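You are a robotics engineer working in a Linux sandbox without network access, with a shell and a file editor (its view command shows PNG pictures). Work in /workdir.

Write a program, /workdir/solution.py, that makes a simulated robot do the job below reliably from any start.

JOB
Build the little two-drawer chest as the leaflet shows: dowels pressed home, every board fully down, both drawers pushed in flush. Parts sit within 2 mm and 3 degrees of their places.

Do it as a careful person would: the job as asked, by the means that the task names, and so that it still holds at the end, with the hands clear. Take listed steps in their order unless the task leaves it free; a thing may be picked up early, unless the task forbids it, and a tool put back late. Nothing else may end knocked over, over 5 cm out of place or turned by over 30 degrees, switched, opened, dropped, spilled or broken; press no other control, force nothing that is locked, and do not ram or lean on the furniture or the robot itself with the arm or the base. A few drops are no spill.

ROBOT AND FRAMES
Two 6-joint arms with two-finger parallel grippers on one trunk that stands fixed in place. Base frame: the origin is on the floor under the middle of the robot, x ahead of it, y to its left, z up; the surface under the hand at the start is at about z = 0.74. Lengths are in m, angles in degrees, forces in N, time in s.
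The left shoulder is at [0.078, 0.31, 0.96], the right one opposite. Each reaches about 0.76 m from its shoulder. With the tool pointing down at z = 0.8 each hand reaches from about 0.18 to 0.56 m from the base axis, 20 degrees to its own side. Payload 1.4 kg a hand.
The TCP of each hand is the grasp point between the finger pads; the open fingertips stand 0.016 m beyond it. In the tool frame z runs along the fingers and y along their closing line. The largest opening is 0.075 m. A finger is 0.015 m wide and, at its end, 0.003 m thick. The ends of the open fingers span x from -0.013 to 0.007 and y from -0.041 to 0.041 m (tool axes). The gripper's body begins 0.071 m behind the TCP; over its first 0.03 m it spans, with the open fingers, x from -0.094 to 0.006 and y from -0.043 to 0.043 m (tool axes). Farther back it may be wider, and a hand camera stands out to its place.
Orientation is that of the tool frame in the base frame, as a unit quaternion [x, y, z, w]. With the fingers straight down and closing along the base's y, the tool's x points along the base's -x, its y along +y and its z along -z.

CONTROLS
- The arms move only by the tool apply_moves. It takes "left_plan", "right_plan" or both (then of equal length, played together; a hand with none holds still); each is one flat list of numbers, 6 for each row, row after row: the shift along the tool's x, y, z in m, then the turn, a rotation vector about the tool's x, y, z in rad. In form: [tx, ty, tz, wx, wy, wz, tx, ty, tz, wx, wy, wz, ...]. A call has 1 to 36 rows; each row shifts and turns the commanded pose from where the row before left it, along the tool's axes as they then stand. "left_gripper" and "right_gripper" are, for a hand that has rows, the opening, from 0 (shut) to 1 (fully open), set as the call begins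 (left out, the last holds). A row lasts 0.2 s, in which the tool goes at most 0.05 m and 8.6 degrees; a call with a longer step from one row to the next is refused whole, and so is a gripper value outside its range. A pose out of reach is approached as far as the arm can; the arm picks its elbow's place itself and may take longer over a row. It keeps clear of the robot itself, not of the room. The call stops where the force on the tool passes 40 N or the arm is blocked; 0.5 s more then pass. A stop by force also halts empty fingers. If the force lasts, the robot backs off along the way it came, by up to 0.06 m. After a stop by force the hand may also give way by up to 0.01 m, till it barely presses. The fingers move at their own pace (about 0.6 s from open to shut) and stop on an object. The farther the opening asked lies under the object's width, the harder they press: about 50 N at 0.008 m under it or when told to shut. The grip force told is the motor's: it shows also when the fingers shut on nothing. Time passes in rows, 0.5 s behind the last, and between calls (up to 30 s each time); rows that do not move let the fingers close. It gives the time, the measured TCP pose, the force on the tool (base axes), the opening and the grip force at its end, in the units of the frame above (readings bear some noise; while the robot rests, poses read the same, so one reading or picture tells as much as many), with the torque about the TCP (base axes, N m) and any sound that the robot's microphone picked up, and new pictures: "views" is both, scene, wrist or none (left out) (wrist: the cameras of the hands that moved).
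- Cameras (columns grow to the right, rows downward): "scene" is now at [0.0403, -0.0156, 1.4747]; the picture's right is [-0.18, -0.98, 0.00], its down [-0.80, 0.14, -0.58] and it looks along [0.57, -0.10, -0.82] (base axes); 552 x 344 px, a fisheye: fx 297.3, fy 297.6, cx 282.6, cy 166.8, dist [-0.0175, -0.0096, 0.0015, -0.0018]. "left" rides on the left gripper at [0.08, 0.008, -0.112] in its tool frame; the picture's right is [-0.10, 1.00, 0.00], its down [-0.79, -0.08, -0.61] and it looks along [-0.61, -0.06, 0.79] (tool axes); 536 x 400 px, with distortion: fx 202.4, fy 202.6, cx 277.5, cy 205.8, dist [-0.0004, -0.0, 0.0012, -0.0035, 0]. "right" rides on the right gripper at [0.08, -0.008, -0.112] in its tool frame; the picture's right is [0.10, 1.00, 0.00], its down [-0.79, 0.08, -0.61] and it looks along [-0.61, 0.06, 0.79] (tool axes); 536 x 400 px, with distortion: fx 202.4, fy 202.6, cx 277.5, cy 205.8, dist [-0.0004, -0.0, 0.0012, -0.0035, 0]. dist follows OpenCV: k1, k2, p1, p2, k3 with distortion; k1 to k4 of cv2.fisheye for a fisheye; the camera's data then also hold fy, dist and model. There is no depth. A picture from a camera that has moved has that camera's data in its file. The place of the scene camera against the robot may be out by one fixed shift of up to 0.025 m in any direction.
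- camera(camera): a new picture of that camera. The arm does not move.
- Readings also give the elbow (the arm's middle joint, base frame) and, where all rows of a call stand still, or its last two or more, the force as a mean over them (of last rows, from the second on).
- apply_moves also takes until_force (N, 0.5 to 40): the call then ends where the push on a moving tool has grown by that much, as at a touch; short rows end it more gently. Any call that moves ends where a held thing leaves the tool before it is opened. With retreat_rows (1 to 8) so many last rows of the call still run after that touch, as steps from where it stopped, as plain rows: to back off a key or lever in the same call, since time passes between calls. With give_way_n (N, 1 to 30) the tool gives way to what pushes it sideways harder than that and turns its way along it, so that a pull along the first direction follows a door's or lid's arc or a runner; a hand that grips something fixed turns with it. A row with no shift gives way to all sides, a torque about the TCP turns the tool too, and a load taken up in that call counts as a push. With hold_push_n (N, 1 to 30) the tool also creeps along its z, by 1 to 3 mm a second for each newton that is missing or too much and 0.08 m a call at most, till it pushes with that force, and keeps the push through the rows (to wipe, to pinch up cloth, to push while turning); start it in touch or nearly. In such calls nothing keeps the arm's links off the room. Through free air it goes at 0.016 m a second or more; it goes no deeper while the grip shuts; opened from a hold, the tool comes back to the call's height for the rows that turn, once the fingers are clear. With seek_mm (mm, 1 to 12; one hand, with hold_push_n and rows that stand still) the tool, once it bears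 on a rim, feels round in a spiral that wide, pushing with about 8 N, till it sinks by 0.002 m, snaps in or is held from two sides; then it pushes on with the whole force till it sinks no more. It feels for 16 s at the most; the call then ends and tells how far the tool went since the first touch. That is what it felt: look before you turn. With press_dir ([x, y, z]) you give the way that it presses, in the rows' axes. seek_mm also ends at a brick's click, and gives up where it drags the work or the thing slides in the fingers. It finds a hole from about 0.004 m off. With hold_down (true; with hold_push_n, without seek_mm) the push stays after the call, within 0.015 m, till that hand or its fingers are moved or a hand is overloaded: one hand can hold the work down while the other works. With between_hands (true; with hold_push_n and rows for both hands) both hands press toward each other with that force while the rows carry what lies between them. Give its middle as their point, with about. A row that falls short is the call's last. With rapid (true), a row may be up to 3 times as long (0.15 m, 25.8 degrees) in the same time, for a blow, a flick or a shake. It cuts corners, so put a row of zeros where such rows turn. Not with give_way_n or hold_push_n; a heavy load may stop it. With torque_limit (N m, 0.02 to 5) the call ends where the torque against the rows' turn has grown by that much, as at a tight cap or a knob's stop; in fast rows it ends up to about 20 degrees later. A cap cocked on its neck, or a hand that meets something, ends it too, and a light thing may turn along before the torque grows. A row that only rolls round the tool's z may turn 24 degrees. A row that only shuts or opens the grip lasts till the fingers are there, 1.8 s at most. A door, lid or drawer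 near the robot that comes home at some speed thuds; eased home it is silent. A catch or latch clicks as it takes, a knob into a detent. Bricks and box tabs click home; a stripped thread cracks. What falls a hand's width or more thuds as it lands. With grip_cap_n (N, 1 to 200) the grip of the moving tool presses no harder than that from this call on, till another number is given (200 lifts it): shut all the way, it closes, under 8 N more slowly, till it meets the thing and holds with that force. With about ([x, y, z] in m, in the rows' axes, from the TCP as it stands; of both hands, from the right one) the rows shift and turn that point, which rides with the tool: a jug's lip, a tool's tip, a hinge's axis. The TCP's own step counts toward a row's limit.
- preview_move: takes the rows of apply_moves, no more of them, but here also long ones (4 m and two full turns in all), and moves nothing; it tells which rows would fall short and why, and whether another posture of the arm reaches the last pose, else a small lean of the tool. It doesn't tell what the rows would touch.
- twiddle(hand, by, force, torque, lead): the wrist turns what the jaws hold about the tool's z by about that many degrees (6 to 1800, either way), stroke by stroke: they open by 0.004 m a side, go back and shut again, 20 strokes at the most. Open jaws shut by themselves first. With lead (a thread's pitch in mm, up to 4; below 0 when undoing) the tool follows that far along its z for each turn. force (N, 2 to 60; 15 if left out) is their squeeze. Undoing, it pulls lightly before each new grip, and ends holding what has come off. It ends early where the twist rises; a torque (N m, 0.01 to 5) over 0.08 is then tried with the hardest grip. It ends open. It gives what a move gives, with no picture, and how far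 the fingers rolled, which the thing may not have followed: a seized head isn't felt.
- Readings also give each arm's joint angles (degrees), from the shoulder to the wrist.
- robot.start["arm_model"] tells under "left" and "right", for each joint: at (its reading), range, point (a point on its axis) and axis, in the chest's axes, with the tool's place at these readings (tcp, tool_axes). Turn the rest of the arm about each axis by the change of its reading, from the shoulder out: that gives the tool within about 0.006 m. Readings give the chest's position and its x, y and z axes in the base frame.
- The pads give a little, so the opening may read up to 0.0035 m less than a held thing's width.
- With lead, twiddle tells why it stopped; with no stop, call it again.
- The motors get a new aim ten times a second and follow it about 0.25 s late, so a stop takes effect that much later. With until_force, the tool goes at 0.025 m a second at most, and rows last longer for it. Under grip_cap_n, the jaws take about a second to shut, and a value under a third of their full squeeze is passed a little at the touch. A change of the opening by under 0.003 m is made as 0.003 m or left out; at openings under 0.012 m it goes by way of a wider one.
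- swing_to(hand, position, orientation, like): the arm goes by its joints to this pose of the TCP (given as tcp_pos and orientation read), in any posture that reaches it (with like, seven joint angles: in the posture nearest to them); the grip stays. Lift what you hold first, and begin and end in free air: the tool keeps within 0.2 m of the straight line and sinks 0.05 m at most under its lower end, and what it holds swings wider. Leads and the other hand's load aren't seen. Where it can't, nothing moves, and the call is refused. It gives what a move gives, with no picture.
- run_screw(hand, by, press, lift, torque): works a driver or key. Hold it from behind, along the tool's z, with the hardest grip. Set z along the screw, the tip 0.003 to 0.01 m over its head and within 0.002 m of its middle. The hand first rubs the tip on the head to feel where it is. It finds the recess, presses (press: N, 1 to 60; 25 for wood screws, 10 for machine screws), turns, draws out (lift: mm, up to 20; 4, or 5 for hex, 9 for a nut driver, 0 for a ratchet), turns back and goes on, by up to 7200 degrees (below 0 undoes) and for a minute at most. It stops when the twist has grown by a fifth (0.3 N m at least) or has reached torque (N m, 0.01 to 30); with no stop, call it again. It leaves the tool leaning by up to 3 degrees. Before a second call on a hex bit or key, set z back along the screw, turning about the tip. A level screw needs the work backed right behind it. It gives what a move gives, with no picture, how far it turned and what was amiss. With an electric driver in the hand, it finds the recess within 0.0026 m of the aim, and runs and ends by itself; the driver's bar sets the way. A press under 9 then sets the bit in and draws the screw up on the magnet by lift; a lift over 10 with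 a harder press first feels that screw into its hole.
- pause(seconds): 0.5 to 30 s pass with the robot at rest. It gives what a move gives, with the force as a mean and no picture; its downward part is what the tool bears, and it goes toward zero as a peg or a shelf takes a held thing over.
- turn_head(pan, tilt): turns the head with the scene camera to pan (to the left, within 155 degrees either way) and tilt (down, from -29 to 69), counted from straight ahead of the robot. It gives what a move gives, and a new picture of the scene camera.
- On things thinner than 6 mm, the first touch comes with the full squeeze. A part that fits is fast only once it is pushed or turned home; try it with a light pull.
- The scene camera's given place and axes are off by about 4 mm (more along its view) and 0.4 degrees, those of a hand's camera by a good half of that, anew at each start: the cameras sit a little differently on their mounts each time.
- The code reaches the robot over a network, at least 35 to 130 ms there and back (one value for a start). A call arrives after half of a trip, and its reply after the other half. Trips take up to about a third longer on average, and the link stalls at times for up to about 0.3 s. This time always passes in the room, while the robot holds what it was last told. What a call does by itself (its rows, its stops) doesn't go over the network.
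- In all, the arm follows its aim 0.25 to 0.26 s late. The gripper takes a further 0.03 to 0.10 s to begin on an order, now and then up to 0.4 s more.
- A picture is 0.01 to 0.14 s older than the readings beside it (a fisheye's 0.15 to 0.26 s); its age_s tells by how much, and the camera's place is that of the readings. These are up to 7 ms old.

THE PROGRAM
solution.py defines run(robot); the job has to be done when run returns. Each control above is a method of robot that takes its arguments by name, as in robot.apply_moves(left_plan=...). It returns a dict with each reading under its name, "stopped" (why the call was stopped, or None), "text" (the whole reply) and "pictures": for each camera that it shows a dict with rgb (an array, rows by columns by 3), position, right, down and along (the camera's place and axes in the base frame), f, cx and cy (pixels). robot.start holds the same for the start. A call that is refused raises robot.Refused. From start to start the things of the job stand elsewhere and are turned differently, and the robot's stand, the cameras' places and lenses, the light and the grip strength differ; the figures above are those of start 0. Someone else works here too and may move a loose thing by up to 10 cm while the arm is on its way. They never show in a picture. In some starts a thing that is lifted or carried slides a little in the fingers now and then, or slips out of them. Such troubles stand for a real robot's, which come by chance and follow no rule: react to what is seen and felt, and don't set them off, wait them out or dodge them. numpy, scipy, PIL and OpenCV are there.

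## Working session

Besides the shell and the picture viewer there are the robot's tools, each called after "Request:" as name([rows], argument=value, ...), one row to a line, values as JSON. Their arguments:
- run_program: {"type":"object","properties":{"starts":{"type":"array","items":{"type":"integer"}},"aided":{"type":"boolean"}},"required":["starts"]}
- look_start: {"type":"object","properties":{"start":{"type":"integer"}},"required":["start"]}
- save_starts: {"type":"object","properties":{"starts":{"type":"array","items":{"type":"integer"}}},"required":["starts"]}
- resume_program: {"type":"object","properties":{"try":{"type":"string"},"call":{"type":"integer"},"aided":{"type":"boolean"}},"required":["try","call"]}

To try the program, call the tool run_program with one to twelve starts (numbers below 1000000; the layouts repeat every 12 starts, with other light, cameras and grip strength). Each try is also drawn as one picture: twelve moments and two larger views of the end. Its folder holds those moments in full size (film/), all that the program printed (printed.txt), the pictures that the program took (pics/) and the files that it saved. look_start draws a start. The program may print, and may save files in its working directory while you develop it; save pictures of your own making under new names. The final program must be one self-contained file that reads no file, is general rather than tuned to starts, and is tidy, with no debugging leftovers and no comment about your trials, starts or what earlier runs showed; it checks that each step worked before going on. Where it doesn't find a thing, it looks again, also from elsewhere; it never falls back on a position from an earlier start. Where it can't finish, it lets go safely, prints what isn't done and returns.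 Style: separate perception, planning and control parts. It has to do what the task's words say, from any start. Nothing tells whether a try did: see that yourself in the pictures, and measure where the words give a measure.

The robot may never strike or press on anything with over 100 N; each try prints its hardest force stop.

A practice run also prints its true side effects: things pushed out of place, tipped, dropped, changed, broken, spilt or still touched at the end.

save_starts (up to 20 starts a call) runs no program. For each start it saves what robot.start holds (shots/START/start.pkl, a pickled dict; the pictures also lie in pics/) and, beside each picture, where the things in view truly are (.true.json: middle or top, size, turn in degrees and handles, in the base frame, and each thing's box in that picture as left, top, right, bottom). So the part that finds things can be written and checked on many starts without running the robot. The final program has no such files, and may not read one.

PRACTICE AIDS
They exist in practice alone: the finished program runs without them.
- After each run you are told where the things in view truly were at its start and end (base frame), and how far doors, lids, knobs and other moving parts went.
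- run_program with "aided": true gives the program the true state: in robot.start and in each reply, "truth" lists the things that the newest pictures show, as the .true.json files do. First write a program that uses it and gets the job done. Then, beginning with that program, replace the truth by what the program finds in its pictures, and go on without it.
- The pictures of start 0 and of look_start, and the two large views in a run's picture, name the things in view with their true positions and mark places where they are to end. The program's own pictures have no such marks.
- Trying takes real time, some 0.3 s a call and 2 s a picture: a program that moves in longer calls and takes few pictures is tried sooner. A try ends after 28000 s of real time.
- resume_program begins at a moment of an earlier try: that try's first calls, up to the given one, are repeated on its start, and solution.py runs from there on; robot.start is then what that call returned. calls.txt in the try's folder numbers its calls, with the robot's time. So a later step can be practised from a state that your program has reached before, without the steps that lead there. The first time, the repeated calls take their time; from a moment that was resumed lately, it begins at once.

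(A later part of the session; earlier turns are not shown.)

```bash
cd /workdir; cat src/e_calibration.py src/f_search.py src/g_grips.py
```

```text
class Calibration:
    """Learns from the pictures where the hands truly are for given joint readings.

    A Kalman filter holds the board's pose in the base frame and, for each arm, a shift and a
    tilt of its base, joint offsets, sag, play, the camera's seat and a slowly changing rest.
    """

    BOARD = 4
    ARM = 35
    REST = np.r_[[0.15 * DEG] * 6, [0.4 * MM] * 3]
    PRIOR = np.r_[[12 * MM] * 3, [0.4 * DEG] * 2, np.array([1, 2, 2, 3, 2.5, 3.5]) * DEG, [0.7 * DEG] * 3,
                  [0.06 * DEG] * 6, [1.5 * MM] * 3, [0.2 * DEG] * 3, REST]
    PLAY = np.array([-0.03, -0.09, 0, -0.05, -0.1, -0.13]) * DEG
    NOISE = spread(0.15, 0.15, 0.15, 0.05, 0.05, 0.05)

    def __init__(self, seats):
        self.seat = seats
        self.fingers = {hand: inverse(seats[hand]) for hand in HANDS}
        self.state = np.zeros(self.BOARD + 2 * self.ARM)
        self.cov = np.diag(np.square(np.r_[np.zeros(self.BOARD), self.PRIOR, self.PRIOR]))

    def span(self, hand):
        first = self.BOARD + self.ARM * HANDS.index(hand)
        return slice(first, first + self.ARM)

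    def board(self, state=None):
        """The board's pose in the base frame."""
        state = self.state if state is None else state
        return pose(state[:3], rot_z(state[3]))

    def set_board(self, T, shift, turn):
        self.state[:self.BOARD] = *T[:3, 3], heading(T)
        self.doubt_board(shift, turn, lift=shift / 2)

    def doubt_board(self, shift, turn, lift=0.0):
        self.cov[:self.BOARD, :self.BOARD] += np.diag(np.square([shift, shift, lift, turn]))

    def terms(self, hand, state):
        """Board frame from the arm's own frame, and the camera's seat on the tool."""
        a = state[self.span(hand)]
        base = pose(SHOULDER[hand] + a[:3] + a[32:], rot_about([a[3], a[4], 0])) @ pose(-SHOULDER[hand])
        return inverse(self.board(state)) @ base, self.seat[hand] @ step_pose(a[20:26])

    def offsets(self, hand, q, sense, state):
        a = state[self.span(hand)]
        upper, fore, tool = np.sin([q[..., 1], q[..., 1] + q[..., 2] - FOREARM_BEND, q[..., 1:4].sum(axis=-1)])
        sag = np.stack([0 * upper, a[11] * (upper + fore), a[12] * fore, a[13] * tool, 0 * upper, 0 * upper], axis=-1)
        return a[5:11] + sag + (self.PLAY + a[14:20]) * sense + a[26:32]

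    def camera(self, hand, q, sense, state=None):
        state = self.state if state is None else state
        frame, seat = self.terms(hand, state)
        true = q + self.offsets(hand, q, sense, state)
        return frame @ (forward(true, hand) if true.ndim == 1 else np.array([forward(t, hand) for t in true])) @ seat

    def tool(self, hand, q, sense=0.0):
        """True pose of the fingers in the board frame, at one or many sets of readings."""
        return self.camera(hand, q, sense) @ self.fingers[hand]

    def joints(self, hand, tools, sense=0.0):
        """The readings at which the fingers are at one or many poses of the board frame."""
        frame, seat = self.terms(hand, self.state)
        true = backward(inverse(frame) @ tools @ inverse(seat @ self.fingers[hand]), hand)
        return true - self.offsets(hand, true - self.state[self.span(hand)][5:11], sense, self.state)

    def travelled(self, hand, angle):
        """The unexplained rest of the error fades and is renewed as the joints travel."""
        rest = np.arange(len(self.state))[self.span(hand)][26:]
        keep = np.exp(-0.04 - angle / (25 * DEG))
        self.state[rest] *= keep
        self.cov[rest] *= keep
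        self.cov[:, rest] *= keep
        self.cov[rest, rest] += (1 - keep ** 2) * self.REST ** 2

    def expect(self, hand, q, sense):
        """The camera's pose, its covariance, and how it depends on the state."""
        T = self.camera(hand, q, sense)
        H = np.zeros((6, len(self.state)))
        back = inverse(T)
        for i in np.r_[:self.BOARD, self.span(hand)]:
            state = self.state.copy()
            state[i] += 1e-6
            D = back @ self.camera(hand, q, sense, state)
            H[:, i] = np.array([D[0, 3], D[1, 3], D[2, 3], D[2, 1], D[0, 2], D[1, 0]]) / 1e-6
        return T, H @ self.cov @ H.T + self.NOISE, H

    def learn(self, hand, q, sense, picture):
        """Takes in a camera pose that was fitted with the expected one as its prior."""
        T, S, H = self.expect(hand, q, sense)
        gain = self.cov @ H.T @ np.linalg.inv(S)
        self.state += gain @ step_between(T, picture.pose)
        self.state += gain @ step_between(self.camera(hand, q, sense), picture.pose) * (np.trace(S[3:, 3:]) > DEG ** 2)
        values, vectors = np.linalg.eigh(S - picture.cov)
        self.cov -= gain @ (vectors * np.maximum(values, 0)) @ vectors.T @ gain.T
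        self.cov = (self.cov + self.cov.T) / 2


def log_colours(picture):
    """Log colours of a picture, with its white taken as zero."""
    rgb = cv2.GaussianBlur(picture.rgb, (0, 0), 0.7)
    light = rgb.mean(axis=2)
    bright = (light > np.percentile(light, 85)) & (rgb.max(axis=2) < 250)
    white = np.median(rgb[bright], axis=0) if bright.sum() > 200 else np.full(3, 240.0)
    return np.log((rgb + 6) / (white + 6)).astype(np.float32)


def find_board(picture, level):
    """The board's rough pose in the base frame, from its blue in a scene picture; or None."""
    r, g, b = cv2.split(log_colours(picture))
    blue = ((b - r > 0.22) & (b - g > 0.04) & (g - r > 0.04) & (b > -2.2)).astype(np.float32)
    white = ((r > -0.3) & (b > -0.3)).astype(np.float32)
    x, y = np.meshgrid(np.arange(-0.2, 0.21, 0.012), np.arange(-0.378, 0.39, 0.012))
    x, y = x.ravel(), y.ravel()
    inside = (np.abs(x) < 0.18) & (np.abs(y) < 0.35)
    slab = (np.abs(y) < 0.12) & ((np.abs(x - 0.085) < 0.055) | (np.abs(x + 0.1) < 0.055))
    points = np.c_[x, y, np.where(slab, np.where(x > 0, 0.017, 0.04), 0.0)]
    wants_blue = np.where(inside, np.where(slab, -1.0, 1.0), -1.5)

    def score(places):
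        turns = np.array([rot_z(a) for a in places[:, 2]])
        world = np.einsum('nij,pj->npi', turns, points) + np.c_[places[:, :2], np.full(len(places), level)][:, None]
        pixels = picture.project(world)[0]
        return picture.sample(pixels, blue) @ wants_blue + 0.5 * picture.sample(pixels, white) @ slab

    places = np.array(list(itertools.product(np.arange(0.3, 0.72, 0.03), np.arange(-0.3, 0.41, 0.03), [-0.15, 0, 0.15])))
    best = places[score(places).argmax()]
    for size in (0.012, 0.006, 0.003):
        steps = np.arange(-2, 3) * size
        places = best + np.array(list(itertools.product(steps, steps, 4 * steps)))
        scores = score(places)
        best = places[scores.argmax()]
    return pose([best[0], best[1], level], rot_z(best[2])) if scores.max() > 0.12 * inside.sum() else None


def ramp(values, low, high):
    return np.clip((values - low) / (high - low), 0, 1)


def likeness(picture):
    """How much each pixel looks like wood (first layer) and like a drawer's pink front (second)."""
    r, g, b = cv2.split(log_colours(picture))
    lit = ramp(r, -2.7, -2.2)
    wood = ramp(r - b, 0.15, 0.36) * ramp(g - b, 0.07, 0.2) * lit
    pink = ramp(r - g, 0.09, 0.18) * ramp((r - g) - 1.6 * (g - b), -0.03, 0.06) * ramp(g - b, -0.36, -0.24) * lit
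    return np.dstack([wood, pink])


def sight(picture, points):
    """How well a picture shows each point: 0 if hidden or outside, 1 if near and in the open."""
    if picture.free is None:
        grid = np.stack(np.meshgrid(*(np.arange(0, n, 3) for n in picture.size)), axis=-1)
        depth = picture.solids.cast(picture.pose[:3, 3], picture.rays(grid))[0]
        picture.free = cv2.erode(np.minimum(depth, 9).astype(np.float32), np.ones((2, 2)))
    pixels, depth = picture.project(points)
    cells = np.clip(np.nan_to_num(pixels / 3 + 1), 0, np.array(picture.free.shape[::-1]) - 1).astype(int)
    seen = picture.inside(pixels, 6) & (depth > 0.04) & (picture.free[cells[..., 1], cells[..., 0]] > depth - 0.002)
    return pixels, seen * np.minimum(1, picture.focal[0] * 0.0009 / np.maximum(depth, 0.01)) ** 2


def plan_view(pictures, points):
    """The likeness at a grid of points, averaged over the pictures that see them, and its weight."""
    total, weight = np.zeros(points.shape[:-1] + (2,), np.float32), np.zeros(points.shape[:-1], np.float32)
    for picture in pictures:
        pixels, seen = sight(picture, points)
        total += picture.sample(pixels, likeness(picture)) * seen[..., None]
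        weight += seen
    return total / (weight[..., None] + 1e-3), weight


def stencil(boxes, angle, cell, radius):
    """A mask of rectangles (x0, x1, y0, y1 in millimetres), turned about the middle of the mask."""
    steps = np.arange(-radius, radius + 1) * cell / MM
    x, y = np.meshgrid(steps, steps, indexing='ij')
    u, v = x * np.cos(angle) + y * np.sin(angle), y * np.cos(angle) - x * np.sin(angle)
    soft = cell / MM / 2
    return np.max([ramp(np.minimum(np.minimum(u - x0, x1 - u), np.minimum(v - y0, y1 - v)), -soft, soft)
                   for x0, x1, y0, y1 in boxes], axis=0).astype(np.float32)


def cover(values, known, mask, usual):
    """Mean of the known values under a mask, at each place; the usual value stands for the rest."""
    share = cv2.filter2D((known * (values - usual)).astype(np.float32), -1, mask / mask.sum())
    return usual + share


def peaks(scores, least, apart, count):
    """Places (turn, row, column) of the best scores, each some cells apart from the better ones."""
    best, found = scores.max(axis=0), []
    while len(found) < count and best.max() > least:
        i, j = np.unravel_index(best.argmax(), best.shape)
        found.append((scores[:, i, j].argmax(), i, j))
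        best[max(i - apart, 0):i + apart + 1, max(j - apart, 0):j + apart + 1] = -np.inf
    return found


def field(cell, area):
    """A grid of points over an area (x0, x1, y0, y1) of the board's plane."""
    x, y = np.meshgrid(np.arange(*area[:2], cell), np.arange(*area[2:], cell), indexing='ij')
    return np.stack([x, y, 0 * x], axis=-1)


def ground(parts, points):
    """Height of the highest thing under each point."""
    height = np.full(points.shape[:-1], TABLE * MM)
    for part in parts:
        local = apply(inverse(part.pose), points * [1, 1, 0] + [0, 0, part.pose[2, 3]])[..., :2]
        for lo, hi, _ in part.boxes:
            over = np.all((local >= lo[:2]) & (local <= hi[:2]), axis=-1)
            height = np.where(over, np.maximum(height, part.pose[2, 3] + hi[2]), height)
    return height


def drawer_evidence(picture, area):
    """Rays of a picture that reach the board's level in the area, and what their pixels look like."""
    pixels = np.stack(np.meshgrid(*(np.arange(0, n, 2) for n in picture.size)), axis=-1).reshape(-1, 2)
    points = picture.on_level(pixels, 0.002)
    near = np.all((points[:, :2] > np.array(area[0::2]) - [0, 0.1]) & (points[:, :2] < np.array(area[1::2]) + 0.1), axis=1)
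    pixels = pixels[near & (sight(picture, points)[1] > 0)]
    return picture.pose[:3, 3], picture.rays(pixels), likeness(picture)[pixels[:, 1], pixels[:, 0]]


def drawer_match(evidence, places):
    """How well a drawer at each place (x, y, turn) explains the wood and pink pixels."""
    eye, rays, like = evidence
    c, s = np.cos(places[:, 2:]), np.sin(places[:, 2:])
    dx, dy = eye[0] - places[:, :1], eye[1] - places[:, 1:2]
    start = [c * dx + s * dy + 0.06, c * dy - s * dx, eye[2]]
    slope = [1 / (v + 1e-9) for v in (c * rays[:, 0] + s * rays[:, 1], c * rays[:, 1] - s * rays[:, 0], rays[:, 2])]

    def meet(*box):
        ends = [[(box[2 * i + j] * MM - start[i]) * slope[i] for j in (0, 1)] for i in range(3)]
        enter = [np.minimum(*pair) for pair in ends]
        first = np.maximum(np.maximum(enter[0], enter[1]), enter[2])
        last = np.minimum(np.minimum(np.maximum(*ends[0]), np.maximum(*ends[1])), np.maximum(*ends[2]))
        return np.where(first < last, first, np.inf), first > enter[2]

    front, (body, through_wall) = meet(0, 8, -55, 55, 0, 73)[0], meet(8, 119, -50, 50, 0, 63)
    pink = np.isfinite(front) & ~(through_wall & (body < front))
    wood = np.isfinite(body) & ~pink
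    return pink @ (2 * like[:, 1] + 0.2 * like[:, 0] - 0.6) + wood @ (like[:, 0] + 0.2 * like[:, 1] - 0.45)


def spot_drawer(picture, area):
    """The pose at which a drawer best explains what the known things do not; or None."""
    eye, rays, like = drawer_evidence(picture, area)
    spots = (eye + rays * (0.04 - eye[2]) / rays[:, 2:])[:, :2]
    middles = field(0.014, area).reshape(-1, 3)[:, :2]
    filled = np.array([like[np.abs(spots - middle).max(axis=1) < 0.04].sum() for middle in middles])
    middles = middles[np.argsort(-filled)[:80]]
    near = np.abs(spots[:, None] - middles).max(axis=2).min(axis=1) < 0.11
    places = np.array([[x, y, a] for x, y in middles for a in np.arange(0, 360, 15) * DEG])
    for size in (0.006, 0.004, 0.002, 0):
        scores = np.concatenate([drawer_match((eye, rays[near], like[near]), batch)
                                 for batch in np.array_split(places, len(places) // 60 + 1)])
        best = places[np.argsort(-scores)[:8]]
        places = np.repeat(best, 25, axis=0) + np.random.default_rng(0).normal(size=(200, 3)) * [size, size, 14 * size]
        places = np.vstack([best, places])
    return pose([*best[0, :2], 0], rot_z(best[0, 2])) @ pose([-0.06, 0, 0]) if scores.max() > 60 else None


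def spot_dowels(pictures, parts, area):
    """Poses at which a dowel may stand in the holder or lie on one of the parts or on the table."""
    found = []
    for x, y in HOLDER_HOLES:
        shaft = np.array([[[x, y, z] for z in (19, 22, 25, 28, 30)]]) * MM
        like, weight = plan_view(pictures, shaft)
        if weight.min() > 0.1 and like[..., 0].mean() > 0.5:
            found.append(pose((x * MM, y * MM, 0.018)))
    cell, angles = 0.0015, np.arange(0, 180, 12) * DEG
    points = field(cell, area)
    points[..., 2] = ground(parts, points) + 0.0045
    like, weight = plan_view(pictures, points)
    known = weight > 0.05
    ring = [(-13, 13, 8, 11), (-13, 13, -11, -8), (19, 23, -5, 5), (-23, -19, -5, 5)]
    scores = np.array([cover(like[..., 0], known, stencil([(-13, 13, -2.5, 2.5)], angle, cell, 16), 0.2)
                       - 0.7 * cover(like[..., 0], known, stencil(ring, angle, cell, 16), 0.1) for angle in angles])
    return found + [pose(points[i, j], rot_z(angles[k]) @ rot_y(np.pi / 2)) for k, i, j in peaks(scores, 0.36, 4, 16)]


def confirm(picture, part, others):
    """Fits a newly spotted part to one picture, and tells if its outline is there."""
    place, cov = picture.pose, picture.cov
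    picture.cov = spread(0.1, 0.1, 0.1, 0.03, 0.03, 0.03)
    seen = refine([picture], [part], [part], others + picture.blockers)
    picture.pose, picture.cov = place, cov
    return bool(seen) and picture.counts[part][1] >= 9


# ======================================================================================
# Planning: ways to hold the parts
# ======================================================================================

TIP_CORNERS = np.array([[FINGER_FRONT, 0, 16], [FINGER[0, 1], 0, 16]]) * MM
TIP_MIDDLE = TIP_CORNERS.mean(axis=0)
FLIP = pose(R=rot_x(np.pi))
DOWEL_END = np.array([0, 0, 0.015])
PAD_DEPTH = 0.0033
# For each tilt of the hand, the middle and the half length of the pad's stretch that meets a lying dowel.
PAD_CHORD = np.array([(-28, -12.5, 6), (-10, -5.5, 10.3), (0, -5, 10), (10, -3.6, 9.2), (20, 1, 5.1), (30, 3, 3.8), (45, 5, 3.3)])


class Grips:
    """Tool poses in some part's frame, with their merits and the hand's opening."""

    def __init__(self, opening, options):
        self.opening = opening
        self.tools, self.merits = (np.array(column) for column in zip(*options))


def tips_at(point, R, x, opening=0.0):
    """The tool pose with this x of the fingertips over a point and their lowest corner level with it."""
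    over = R @ [x, 0, TIP]
    lowest = (TIP_CORNERS @ R[2]).min() - abs(R[2, 1]) * (opening / 2 + FINGER[0, 2] * MM)
    return pose(point - np.r_[over[:2], lowest], R)


def axial_grip(lean, out):
    """Pose in the tool frame of a dowel that stands out so far beyond the fingertips."""
    R = rot_y(lean)
    pad = TIP_MIDDLE - [0, 0, 0.007]
    return pose(pad + R[:, 2] * (((TIP_CORNERS - pad) @ R[:, 2]).max() + out - DOWEL_END[2]), R)


def spun(T, count=24):
    """A pose turned about its own z by equal steps."""
    return np.array([T @ pose(R=rot_z(a)) for a in np.linspace(0, 2 * np.pi, count, endpoint=False)])


def free_end_grips(dowel):
    """Ways to take a dowel that leave one of its ends free, in the board frame."""
    middle, axis = dowel.pose[:3, 3], dowel.pose[:3, 2]
    if abs(axis[2]) > 0.8:
        foot_down = dowel.pose if axis[2] < 0 else dowel.pose @ FLIP
        return Grips(0.02, [(tool, -abs(lean - 12) / 15) for lean in (0, 12, 24, 36)
                            for tool in spun(foot_down) @ inverse(axial_grip(lean * DEG, 0.0145))])
    turns = [(way, tilt, tool_axes(np.arctan2(way[1], way[0]), tilt * DEG)) for way in (axis, -axis) for tilt in (0, 10, 20)]
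    return Grips(0.018, [(tips_at(middle + 0.005 * way - [0, 0, PAD_DEPTH], R, TIP_CORNERS[0, 0]), -abs(tilt - 5) / 30)
                         for way, tilt, R in turns])


def squeeze_grip(dowel, settings):
    """Any closing of the fingers on a lying dowel: its tool pose, opening, tolerance and merit.

    The settings are the azimuth, tilt and lean of the hand, the dowel's offsets along and across
    the pads, and the spare opening.
    """
    azimuth, tilt, lean, along, across, spare = settings
    R = rot_z(azimuth) @ rot_x(lean) @ tool_axes(0, tilt)
    axis = np.abs(dowel.pose[:3, 2] @ rot_z(azimuth))
    skew = np.arctan2(axis[1], axis[0])
    opening = 0.008 * axis[0] + 0.029 * axis[1] + spare
    middle, half = (np.interp(tilt / DEG, PAD_CHORD[:, 0], PAD_CHORD[:, i]) * MM for i in (1, 2))
    point = dowel.pose[:3, 3] + rot_z(azimuth) @ [along, across, -PAD_DEPTH]
    tolerance = min(spare / 2 - abs(across) + 0.001, half - abs(along) + 0.001 + 0.008 * axis[0] ** 2)
    shallow = abs(np.sin(lean)) * (opening / 2 + 0.003 + 0.015 * axis[1])
    merit = -np.interp(skew / DEG, [0, 25, 50, 70, 90], [0, 0.4, 2, 1.5, 0.2]) - abs(tilt) - (shallow / 0.0014) ** 2
    return tips_at(point, R, middle, opening), opening, tolerance, merit - abs(along) / 0.012


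def wall_grips(start, end, depth, opening, best=0.5, tilts=(-24, -12, 0, 12, 24, 36)):
    """Ways to take a wall from above, between two points (in millimetres) of its upper edge."""
    start, end = np.array(start) * MM, np.array(end) * MM
    length = np.linalg.norm(end - start)
    options = []
    for way in (end - start, start - end):
        for tilt in tilts:
            R = tool_axes(np.arctan2(way[1], way[0]), tilt * DEG)
            for share in np.linspace(0, 1, 2 * int(length / 0.04) + 1):
                point = start + share * (end - start) - [0, 0, depth]
                options.append((pose(point - R @ TIP_MIDDLE, R), -abs(tilt - 8) / 20 - abs(share - best) * length / 0.04))
    return Grips(opening, options)
```

```bash
cd /workdir; cat src/h_planner.py src/i_control.py
```

```text
# ======================================================================================
# Planning: room to move, routes, grasps, meetings of the hands, and views
# ======================================================================================

def surface(lo, hi, spacing):
    """Points on the faces of a box."""
    counts = np.maximum(np.ceil((hi - lo) / spacing).astype(int), 1)
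    cells = np.stack(np.meshgrid(*(np.arange(n + 1) for n in counts)), axis=-1).reshape(-1, 3)
    return lo + (hi - lo) * cells[np.any((cells == 0) | (cells == counts), axis=1)] / counts


class Space:
    """Tells how far a hand, with what it carries, stays from some obstacles."""

    BOXES = make_hand('', 0, None).boxes
    HAND = np.vstack([surface(lo, hi, min(0.005 + 0.2 * (TIP - hi[2]), 0.017)) for lo, hi, _ in BOXES])
    OPENS = np.vstack([np.tile([0, np.sign(lo[1] + hi[1]) / 2, 0], (len(surface(lo, hi, min(0.005 + 0.2 * (TIP - hi[2]), 0.017))), 1))
                       for lo, hi, _ in BOXES])

    def __init__(self, obstacles, load=None):
        self.solids = Solids(obstacles)
        self.points, self.opens = self.HAND, self.OPENS
        self.margin = 0.03 * (TIP - self.HAND[:, 2])
        if load:
            carried = apply(load.grip, np.vstack([surface(lo, hi, 0.015) for lo, hi, _ in load.boxes + load.bulk]))
            self.points, self.opens = np.vstack([self.points, carried]), np.vstack([self.opens, 0 * carried])
            self.margin = np.r_[self.margin, np.zeros(len(carried))]

    def cloud(self, tools, opening):
        return apply(tools, self.points + np.asarray(opening)[..., None, None] * self.opens)

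    def clearance(self, tools, opening, far=0.035):
        return (self.solids.distance(self.cloud(tools, opening), far) - self.margin).min(axis=-1)

    def leeway(self, tools, opening):
        """How far off sideways a hand may be when it comes down to these poses."""
        lower = np.zeros(self.margin.shape + (3,))
        lower[:, 2] = self.margin
        return np.min([(self.solids.distance(self.cloud(raised(tools, up), opening) - lower, 0.01, 8) - self.margin / 2).min(axis=-1)
                       for up in (0, 0.025)], axis=0)


def safety(leeway):
    """A score for the room to be off: 0 if ample, less if tight, falling fast once there is none."""
    return np.interp(leeway / MM, [-100, -2, 0, 1, 2, 3, 4], [-300, -16, -8, -4.5, -2, -0.6, 0])


def comfort(q):
    """A score for joint angles: 0 well inside their limits, less near them, minus infinity beyond."""
    room = joint_room(q)
    return np.where(room > 0, 3 * np.sqrt(np.clip(room / (12 * DEG), 0, 1)) - 3, -np.inf)


class Choice:
    """A chosen way to hold something; the tool's pose is in the frame of the grips it came from."""

    def __init__(self, score=-np.inf, hand=None, tool=None, opening=0.0):
        self.score, self.hand, self.tool, self.opening = score, hand, tool, opening

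    def __bool__(self):
        return bool(self.score > -14)


def best_of(choices):
    return max(choices, key=lambda choice: choice.score, default=Choice())


def other(hand):
    return HANDS[1 - HANDS.index(hand)]


class Planner:
    def __init__(self, world, cal, arms):
        self.world, self.cal, self.arms = world, cal, arms
        self.random = np.random.default_rng(0)

    def tool(self, hand):
        return self.cal.tool(hand, self.arms[hand].q, self.arms[hand].sense)

    def hand(self, hand):
        return make_hand(hand, self.arms[hand].width, self.tool(hand))

    def things(self, ignore=()):
        """All that stands on the table."""
        return [part for part in [self.world.room, *self.world.parts()] if not part.hand and part not in ignore]

    def space(self, hand):
        """The room that a hand has now, with its load, among the things and the other hand."""
        beside = [part for part in (self.hand(other(hand)), self.world.load(other(hand))) if part]
        return Space(self.things() + beside, self.world.load(hand))

    def near(self, hand, tool):
        """Whether the other hand is near a pose of this one, or near its way there."""
        way = np.linspace(self.tool(hand)[:3, 3], tool[:3, 3], 6)
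        return np.linalg.norm((way - self.tool(other(hand))[:3, 3])[:, :2], axis=1).min() < 0.3

    def ease(self, hand, tools, rise=0.03):
        """The comfort of the joints at some tool poses and above them."""
        return np.minimum(comfort(self.cal.joints(hand, tools)), comfort(self.cal.joints(hand, raised(tools, rise))) + 1)

    def lifted(self, hand, q, height):
        """Joint angles that put the tool higher, drawn in and tilted as far as that takes."""
        tool = self.cal.tool(hand, q)
        outward = self.cal.board()[:3, :3].T @ [np.cos(q[0]), np.sin(q[0]), 0]
        options = [pose(tool[:3, 3] + height * ([0, 0, 1] - inward * outward),
                        rot_about(tilt * DEG * np.cross(outward, [0, 0, 1])) @ tool[:3, :3])
                   for tilt in (0, 8, 16, 26, 38) for inward in (0, 0.4, 1)]
        joints = self.cal.joints(hand, np.array(options))
        return joints[np.argmax(joint_room(joints) > min(0, joint_room(q)))]

    def route(self, hand, goal, opening):
        """Joint angles along a free way to the goal, and the clearance at each."""
        start, space = self.arms[hand].q, self.space(hand)
        least = min(0.004, space.clearance(self.cal.tool(hand, np.array([start, goal])), opening).min() - 0.001)
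        ups = [[[self.lifted(hand, q, h) for h in (0.04, 0.08, 0.13)[:n]] for n in range(4)] for q in (start, goal)]
        ways = [[start, *a, *b[::-1], goal] for a in ups[0] for b in ups[1]]
        for _ in range(16):
            a, b = (up[self.random.integers(1, 4)] for up in ups)
            via = (a[-1] + b[-1]) / 2 + self.random.normal([0, -15, -5, 0, 0, 0], [12, 12, 15, 20, 15, 20]) * DEG
            ways.append([start, *a, np.clip(via, JOINT_LOW, JOINT_HIGH), *b[::-1], goal])
        levers = np.array([0.4, 0.4, 0.35, 0.25, 0.18, 0.12])
        lengths = [np.linalg.norm(np.diff(way, axis=0) * levers, axis=1) for way in ways]
        best, lowest = None, np.inf
        for i in np.argsort([length.sum() for length in lengths]):
            if lengths[i].sum() < lowest and np.all(np.isfinite(ways[i])):
                path = np.vstack([start] + [np.linspace(a, b, int(length / 0.015) + 2)[1:]
                                            for a, b, length in zip(ways[i], ways[i][1:], lengths[i])])
                clear = space.clearance(self.cal.tool(hand, path), opening)
                cost = lengths[i].sum() * (1 + 25 * np.mean(np.square(np.maximum(1 - clear / 0.025, 0))))
                if clear.min() > least and cost < lowest:
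                    best, lowest = (path, clear), cost
        if best is None:
            raise Trouble(f'the {hand} hand finds no free way')
        return best

    def choose(self, hand, grips, places, ignore=()):
        """The best of the grips for a part that is to be taken or left at each of some places."""
        tools = np.array(places)[:, None] @ grips.tools
        scores = grips.merits + self.ease(hand, tools).sum(axis=0)
        space, best = Space(self.things(ignore)), Choice()
        order = np.argsort(-scores)
        for batch in np.array_split(order, len(order) // 12 + 1):
            if scores[batch[0]] > max(best.score, -14):
                rated = scores[batch] + safety(space.leeway(tools[:, batch], grips.opening).min(axis=0))
                best = best_of([best, Choice(rated.max(), hand, grips.tools[batch[rated.argmax()]], grips.opening)])
        return best

    def search(self, hand, make, low, high, ignore):
        """The best of a family of grips, by a random search that narrows round the good ones."""
        space = Space(self.things(ignore))
        settings, kept = self.random.uniform(low, high, (500, len(low))), []
        for width in (0.1, 0.06, 0.04, 0.02, 0):
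            tools, openings, tolerances, merits = (np.array(column) for column in zip(*map(make, settings)))
            scores = merits + self.ease(hand, tools)
            hopeful = np.argsort(-scores - safety(tolerances))[:70 if kept else 160]
            hopeful = hopeful[np.isfinite(scores[hopeful])]
            if len(hopeful):
                leeways = np.minimum(space.leeway(tools[hopeful], openings[hopeful]), tolerances[hopeful])
                kept += zip(scores[hopeful] + safety(leeways), hopeful, settings[hopeful], tools[hopeful], openings[hopeful])
            kept = sorted(kept, key=lambda entry: -entry[0])[:round(4 + 80 * width)]
            if not kept:
                return Choice()
            parents = np.array([entry[2] for entry in kept])[self.random.integers(len(kept), size=100)]
            reach = width * np.r_[2, np.subtract(high, low)[1:]]
            settings = np.clip(parents + self.random.normal(size=parents.shape) * reach, low, high)
        return Choice(kept[0][0], hand, *kept[0][3:])

    def squeeze(self, hand, dowel):
        """The best way for a hand to take a lying dowel at all."""
        return self.search(hand, lambda settings: squeeze_grip(dowel, settings),
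                           [-3.5, -28 * DEG, -10 * DEG, -0.008, -0.003, 0.004], [3.5, 50 * DEG, 10 * DEG, 0.008, 0.003, 0.011], [dowel])

    def meeting(self, giver, dowel, grip):
        """Tool poses of giver and taker at which the taker has the dowel's free end in that grip."""
        taker = other(giver)
        offsets = spun(dowel.grip @ FLIP) @ inverse(grip)
        hands = Space([make_hand(giver, 0.016, np.eye(4))])
        gaps = (hands.solids.distance(hands.cloud(offsets, 0.018)) - 5 * hands.margin).min(axis=1)
        side = 1 if giver == 'left' else -1
        draws = self.random.uniform([0.3, -0.09, 0.9, -110, 0, -110], [0.43, 0.09, 1.02, 10, 90, 110], (2500, 6))
        tools = inverse(self.cal.board()) @ np.array([
            pose(d[:3], tool_axes(side * d[3] * DEG, d[4] * DEG, d[5] * DEG)) for d in draws])
        joints = {giver: self.cal.joints(giver, tools)[:, None], taker: self.cal.joints(taker, tools[:, None] @ offsets)}
        scores = np.where(gaps > 0, 400 * np.minimum(gaps, 0.003), -np.inf)
        for hand, q in joints.items():
            scores = scores + comfort(q) - np.nan_to_num(np.abs(q[..., 4]) + 0.3 * np.abs(q[..., 5]))
        space = Space(self.things())
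        for flat in np.argsort(-scores, axis=None)[:200]:
            i, j = np.unravel_index(flat, scores.shape)
            pair = np.array([tools[i], tools[i] @ offsets[j]])
            if np.isfinite(scores[i, j]) and space.clearance(pair, 0.02, 0.06).min() > 0.04:
                return pair
        raise Trouble('the hands find no place to meet')

    def view(self, hand, points, weights):
        """The tool pose whose camera shows most of some weighted points, and how much that is."""
        count, base = 500, self.cal.board()
        aims = points[self.random.choice(len(points), count, p=weights / weights.sum())]
        draws = self.random.uniform([-70, -10, -100, 0.13], [70, 45, 100, 0.26], (count, 4))
        seat = inverse(self.cal.fingers[hand])
        tools = []
        for aim, (swing, tilt, roll, distance) in zip(aims, draws):
            outward = aim - apply(inverse(base), SHOULDER[hand])
            R = tool_axes(np.arctan2(outward[1], outward[0]) + swing * DEG, tilt * DEG, roll * DEG)
            ray = unit([self.random.uniform(-0.5, 0.5), self.random.uniform(0.1, 0.6), 1])
            tools.append(pose(aim - R @ apply(seat, distance * ray), R))
        tools = np.array(tools)
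        joints = self.cal.joints(hand, tools)
        tools, joints = (values[joint_room(joints) > 3 * DEG] for values in (tools, joints))
        local = apply(inverse(tools @ seat), points)
        framed = np.all(np.abs(local[..., :2]) < [1.15, 0.85] * local[..., 2:], axis=-1)
        worth = framed * weights * np.minimum(1, 0.18 / np.maximum(np.linalg.norm(local, axis=-1), 0.01)) ** 2
        near = np.exp(-0.15 * np.linalg.norm(joints - self.arms[hand].q, axis=1))
        space, best, tried = Space(self.things(), self.world.load(hand)), (None, 0), 0
        for i in np.argsort(-worth.sum(axis=1) * near):
            if tried > 40 or worth[i].sum() * near[i] <= best[1]:
                break
            if space.clearance(tools[i], self.arms[hand].width) > 0.02:
                tried += 1
                eye = (tools[i] @ seat)[:3, 3]
                solids = Solids(self.things()[1:] + [make_hand(hand, self.arms[hand].width, tools[i])])
                gain = worth[i][solids.cast(eye, points - eye)[0] > 0.98].sum() * near[i]
                if gain > best[1]:
                    best = tools[i], gain
        return best


# ======================================================================================
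# Control: moving the soft arms, gripping, pressing and looking
# ======================================================================================

def paced(hand, path, steps):
    """Rows that follow a path of joint angles with given row lengths, starting and ending gently."""
    tools = [forward(q, hand) for q in path]
    moves = np.array([step_between(a, b) for a, b in zip(tools, tools[1:])])
    sizes = np.maximum(np.linalg.norm(moves[:, :3], axis=1), np.linalg.norm(moves[:, 3:], axis=1) / 3.2)
    run = np.r_[0, np.cumsum(sizes / steps + 1e-9)]
    for count in itertools.count(1):
        speeds = np.minimum(1, np.minimum(np.arange(1, count + 1) / 2, np.arange(count, 0, -1) / 3))
        if speeds.sum() >= run[-1]:
            break
    marks = np.r_[0, np.cumsum(speeds)] * run[-1] / speeds.sum()
    joints = np.array([np.interp(marks, run, column) for column in path.T]).T
    tools = [forward(q, hand) for q in joints]
    return np.array([step_between(a, b) for a, b in zip(tools, tools[1:])]), joints[1:]


def parked(hand):
    """Joint angles that keep a hand out of the way and out of the scene camera's view."""
    side = 1 if hand == 'left' else -1
    return backward(pose([0.28, side * 0.53, 0.97], tool_axes(side * 20 * DEG, 15 * DEG)), hand)


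class Rig:
    """Works the robot, and keeps the world and the calibration in step with it."""

    def __init__(self, robot, world):
        self.robot, self.world = robot, world
        self.arms = {hand: Arm(hand, robot.start) for hand in HANDS}
        self.cal = Calibration({hand: inverse(forward(arm.q, hand)) @ Picture(robot.start['pictures'][hand]).given
                                for hand, arm in self.arms.items()})
        self.plan = Planner(world, self.cal, self.arms)
        self.tool = self.plan.tool

    def call(self, name, **arguments):
        try:
            reply = getattr(self.robot, name)(**arguments)
        except self.robot.Refused as refusal:
            raise Trouble(f'{name} was refused: {refusal}')
        for hand, arm in self.arms.items():
            if hand + '_tcp_pos' in reply:
                moved = arm.read(reply)
                if moved > 0.15 * DEG:
                    self.cal.travelled(hand, moved)
        self.carry()
        return reply

    def carry(self):
        for part in self.world.parts():
            if part.hand:
                part.pose = self.tool(part.hand) @ part.grip

    def send(self, hand, rows, command, opening=None, **options):
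        """One call of rows; raises Trouble if they do not all run."""
        arm = self.arms[hand]
        if opening is not None:
            options[hand + '_gripper'] = float(np.clip(opening / FULL_OPENING, 0, 1))
        arm.command = command
        reply = self.call('apply_moves', **{hand + '_plan': np.ravel(rows).tolist()}, **options)
        short = [key for key in reply if key.startswith(hand + ' hand')]
        if short or reply['stopped']:
            self.forget_command(hand)
            raise Trouble(reply['stopped'] or short[0])
        return reply

    def forget_command(self, hand):
        arm = self.arms[hand]
        arm.command, arm.command_known, arm.sag = arm.q, False, np.zeros(6)

    def follow(self, hand, path, steps, opening=None):
        rows, joints = paced(hand, np.vstack([self.arms[hand].command, path]), steps)
        for part in np.array_split(np.arange(len(rows)), len(rows) // 36 + 1):
            reply = self.send(hand, np.vstack([rows[part], np.zeros(6)]), joints[part[-1]], opening)
        return reply

    def regain_command(self, hand):
        """Puts the command where the arm is, after a call that has left it unknown."""
        arm = self.arms[hand]
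        if not arm.command_known:
            tool, arm.command = forward(arm.q, hand), arm.q
            self.call('swing_to', hand=hand, position=tool[:3, 3].tolist(),
                      orientation=Rotation.from_matrix(tool[:3, :3]).as_quat().tolist())
            arm.command_known = True

    def move(self, hand, goal, opening=None):
        """Takes a hand to some joint angles, along a free way."""
        arm = self.arms[hand]
        if not np.all(np.isfinite(goal)):
            raise Trouble(f'the {hand} hand does not reach')
        self.regain_command(hand)
        path, clear = self.plan.route(hand, goal, max(arm.width, opening or 0))
        steps = np.clip(1.2 * np.minimum(clear[1:], clear[:-1]), 0.008, 0.03 if self.world.load(hand) else 0.04)
        fade = np.clip(np.linspace(4, -4, len(path)), 0, 1)[:, None]
        last = np.clip((path[-1] - path[max(-4, -len(path))]) / STICKING, -1, 1)
        path = path + fade * (arm.command - arm.q) + fade[::-1] * 0.5 * STICKING * last
        arm.sag = np.zeros(6)
        self.follow(hand, path[1:], steps, opening)

    def travel(self, hand, tool, opening=None):
        self.move(hand, self.cal.joints(hand, tool), opening)

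    def park(self, *hands):
        for hand in hands:
            if np.abs(self.arms[hand].q - parked(hand)).max() > 5 * DEG:
                self.move(hand, parked(hand))

    def glide(self, hand, goal, step=0.01, force=(0, 0, 0), point=TIP_MIDDLE, opening=None):
        """Moves a hand straight to a pose, leading each joint by its friction and by a force to be added."""
        arm = self.arms[hand]
        start = self.tool(hand)
        tools = np.array([blend(start, goal, share) for share in np.linspace(0, 1, 9)])
        path = self.cal.joints(hand, tools, arm.sense)
        way = path[-1] - path[0]
        path += self.cal.joints(hand, goal, np.where(np.abs(way) > 0.15 * DEG, np.sign(way), arm.sense)) - path[-1]
        if not np.all(np.isfinite(path)):
            raise Trouble(f'the {hand} hand does not reach')
        moving = np.abs(way) > np.array([0.03, 0.03, 0.04, 0.06, 0.08, 0.25]) * DEG
        lead = arm.command - arm.q
        taut = (lead - arm.sag) * np.sign(way) > 0.4 * STICKING
        lead = np.where(moving & ~taut, arm.sag + 0.8 * STICKING * np.sign(way), lead)
        extra = jacobian(path[-1], hand, point)[:3].T @ self.cal.board()[:3, :3] @ force / STIFFNESS
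        path = path[1:] + lead + np.linspace(0, 1, 9)[1:, None] * extra
        path[-1] = np.where(moving, path[-1], arm.command + extra)
        return self.follow(hand, path, step, opening)

    def settle(self, hand, goal, point=TIP_MIDDLE, within=0.0008, tries=4):
        """Corrects a hand until a point of it is where the goal puts it."""
        for _ in range(tries):
            error = step_between(self.tool(hand) @ pose(point), goal @ pose(point))
            if np.linalg.norm(error[:3]) < within and np.linalg.norm(error[3:]) < 0.8 * DEG:
                break
            self.glide(hand, goal)

    def relax(self, hand):
        """Takes back the command to where the arm is, so that it no longer pushes."""
        arm = self.arms[hand]
        self.follow(hand, [arm.q], 0.015)
        arm.sag = np.zeros(6)

    def rise(self, hand, height, step=0.01):
        """Lifts a hand straight up, or as nearly so as the arm can."""
        arm = self.arms[hand]
        self.glide(hand, self.cal.tool(hand, self.plan.lifted(hand, arm.q, height)), step)

    def press(self, hand, force, way=(0, 0, -1), rows=8, **options):
        """Presses along a direction of the board frame."""
        try:
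            return self.send(hand, np.zeros((rows, 6)), self.arms[hand].command, hold_push_n=force,
                             press_dir=(self.tool(hand)[:3, :3].T @ way).tolist(), **options)
        finally:
            self.forget_command(hand)

    def set_fingers(self, hand, opening, **options):
        self.send(hand, np.zeros((1, 6)), self.arms[hand].command, opening, **options)
        return self.arms[hand].width

    def attach(self, hand, part):
        part.hand, part.grip = hand, inverse(self.tool(hand)) @ part.pose

    def release(self, hand, opening):
        load = self.world.load(hand)
        if load:
            load.hand = None
        self.set_fingers(hand, opening)

    def look(self, *hands):
        """Takes pictures and refines the calibration and the parts; tells the pictures and the parts seen."""
        reply = self.call('apply_moves', views='wrist', **{hand + '_plan': [0.0] * 6 for hand in hands})
        pictures = [Picture(reply['pictures'][hand], hand) for hand in hands]
        for picture in pictures:
            arm = self.arms[picture.hand]
            picture.pose, picture.cov, _ = self.cal.expect(arm.hand, arm.q, arm.sense)
        blockers = [self.world.room] + [self.plan.hand(hand) for hand in HANDS]
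        tools = {hand: self.tool(hand) for hand in HANDS}
        parts = self.world.parts()
        seen = refine(pictures, parts, parts[1:], blockers)
        for picture in pictures:
            picture.blockers, picture.solids = blockers, Solids(parts + blockers)
            tools[picture.hand] = picture.pose @ self.cal.fingers[picture.hand]
            if picture.sound:
                self.cal.learn(picture.hand, self.arms[picture.hand].q, self.arms[picture.hand].sense, picture)
        for part in seen:
            if part.hand:
                part.grip = inverse(tools[part.hand]) @ part.pose
        self.carry()
        return pictures, seen
```

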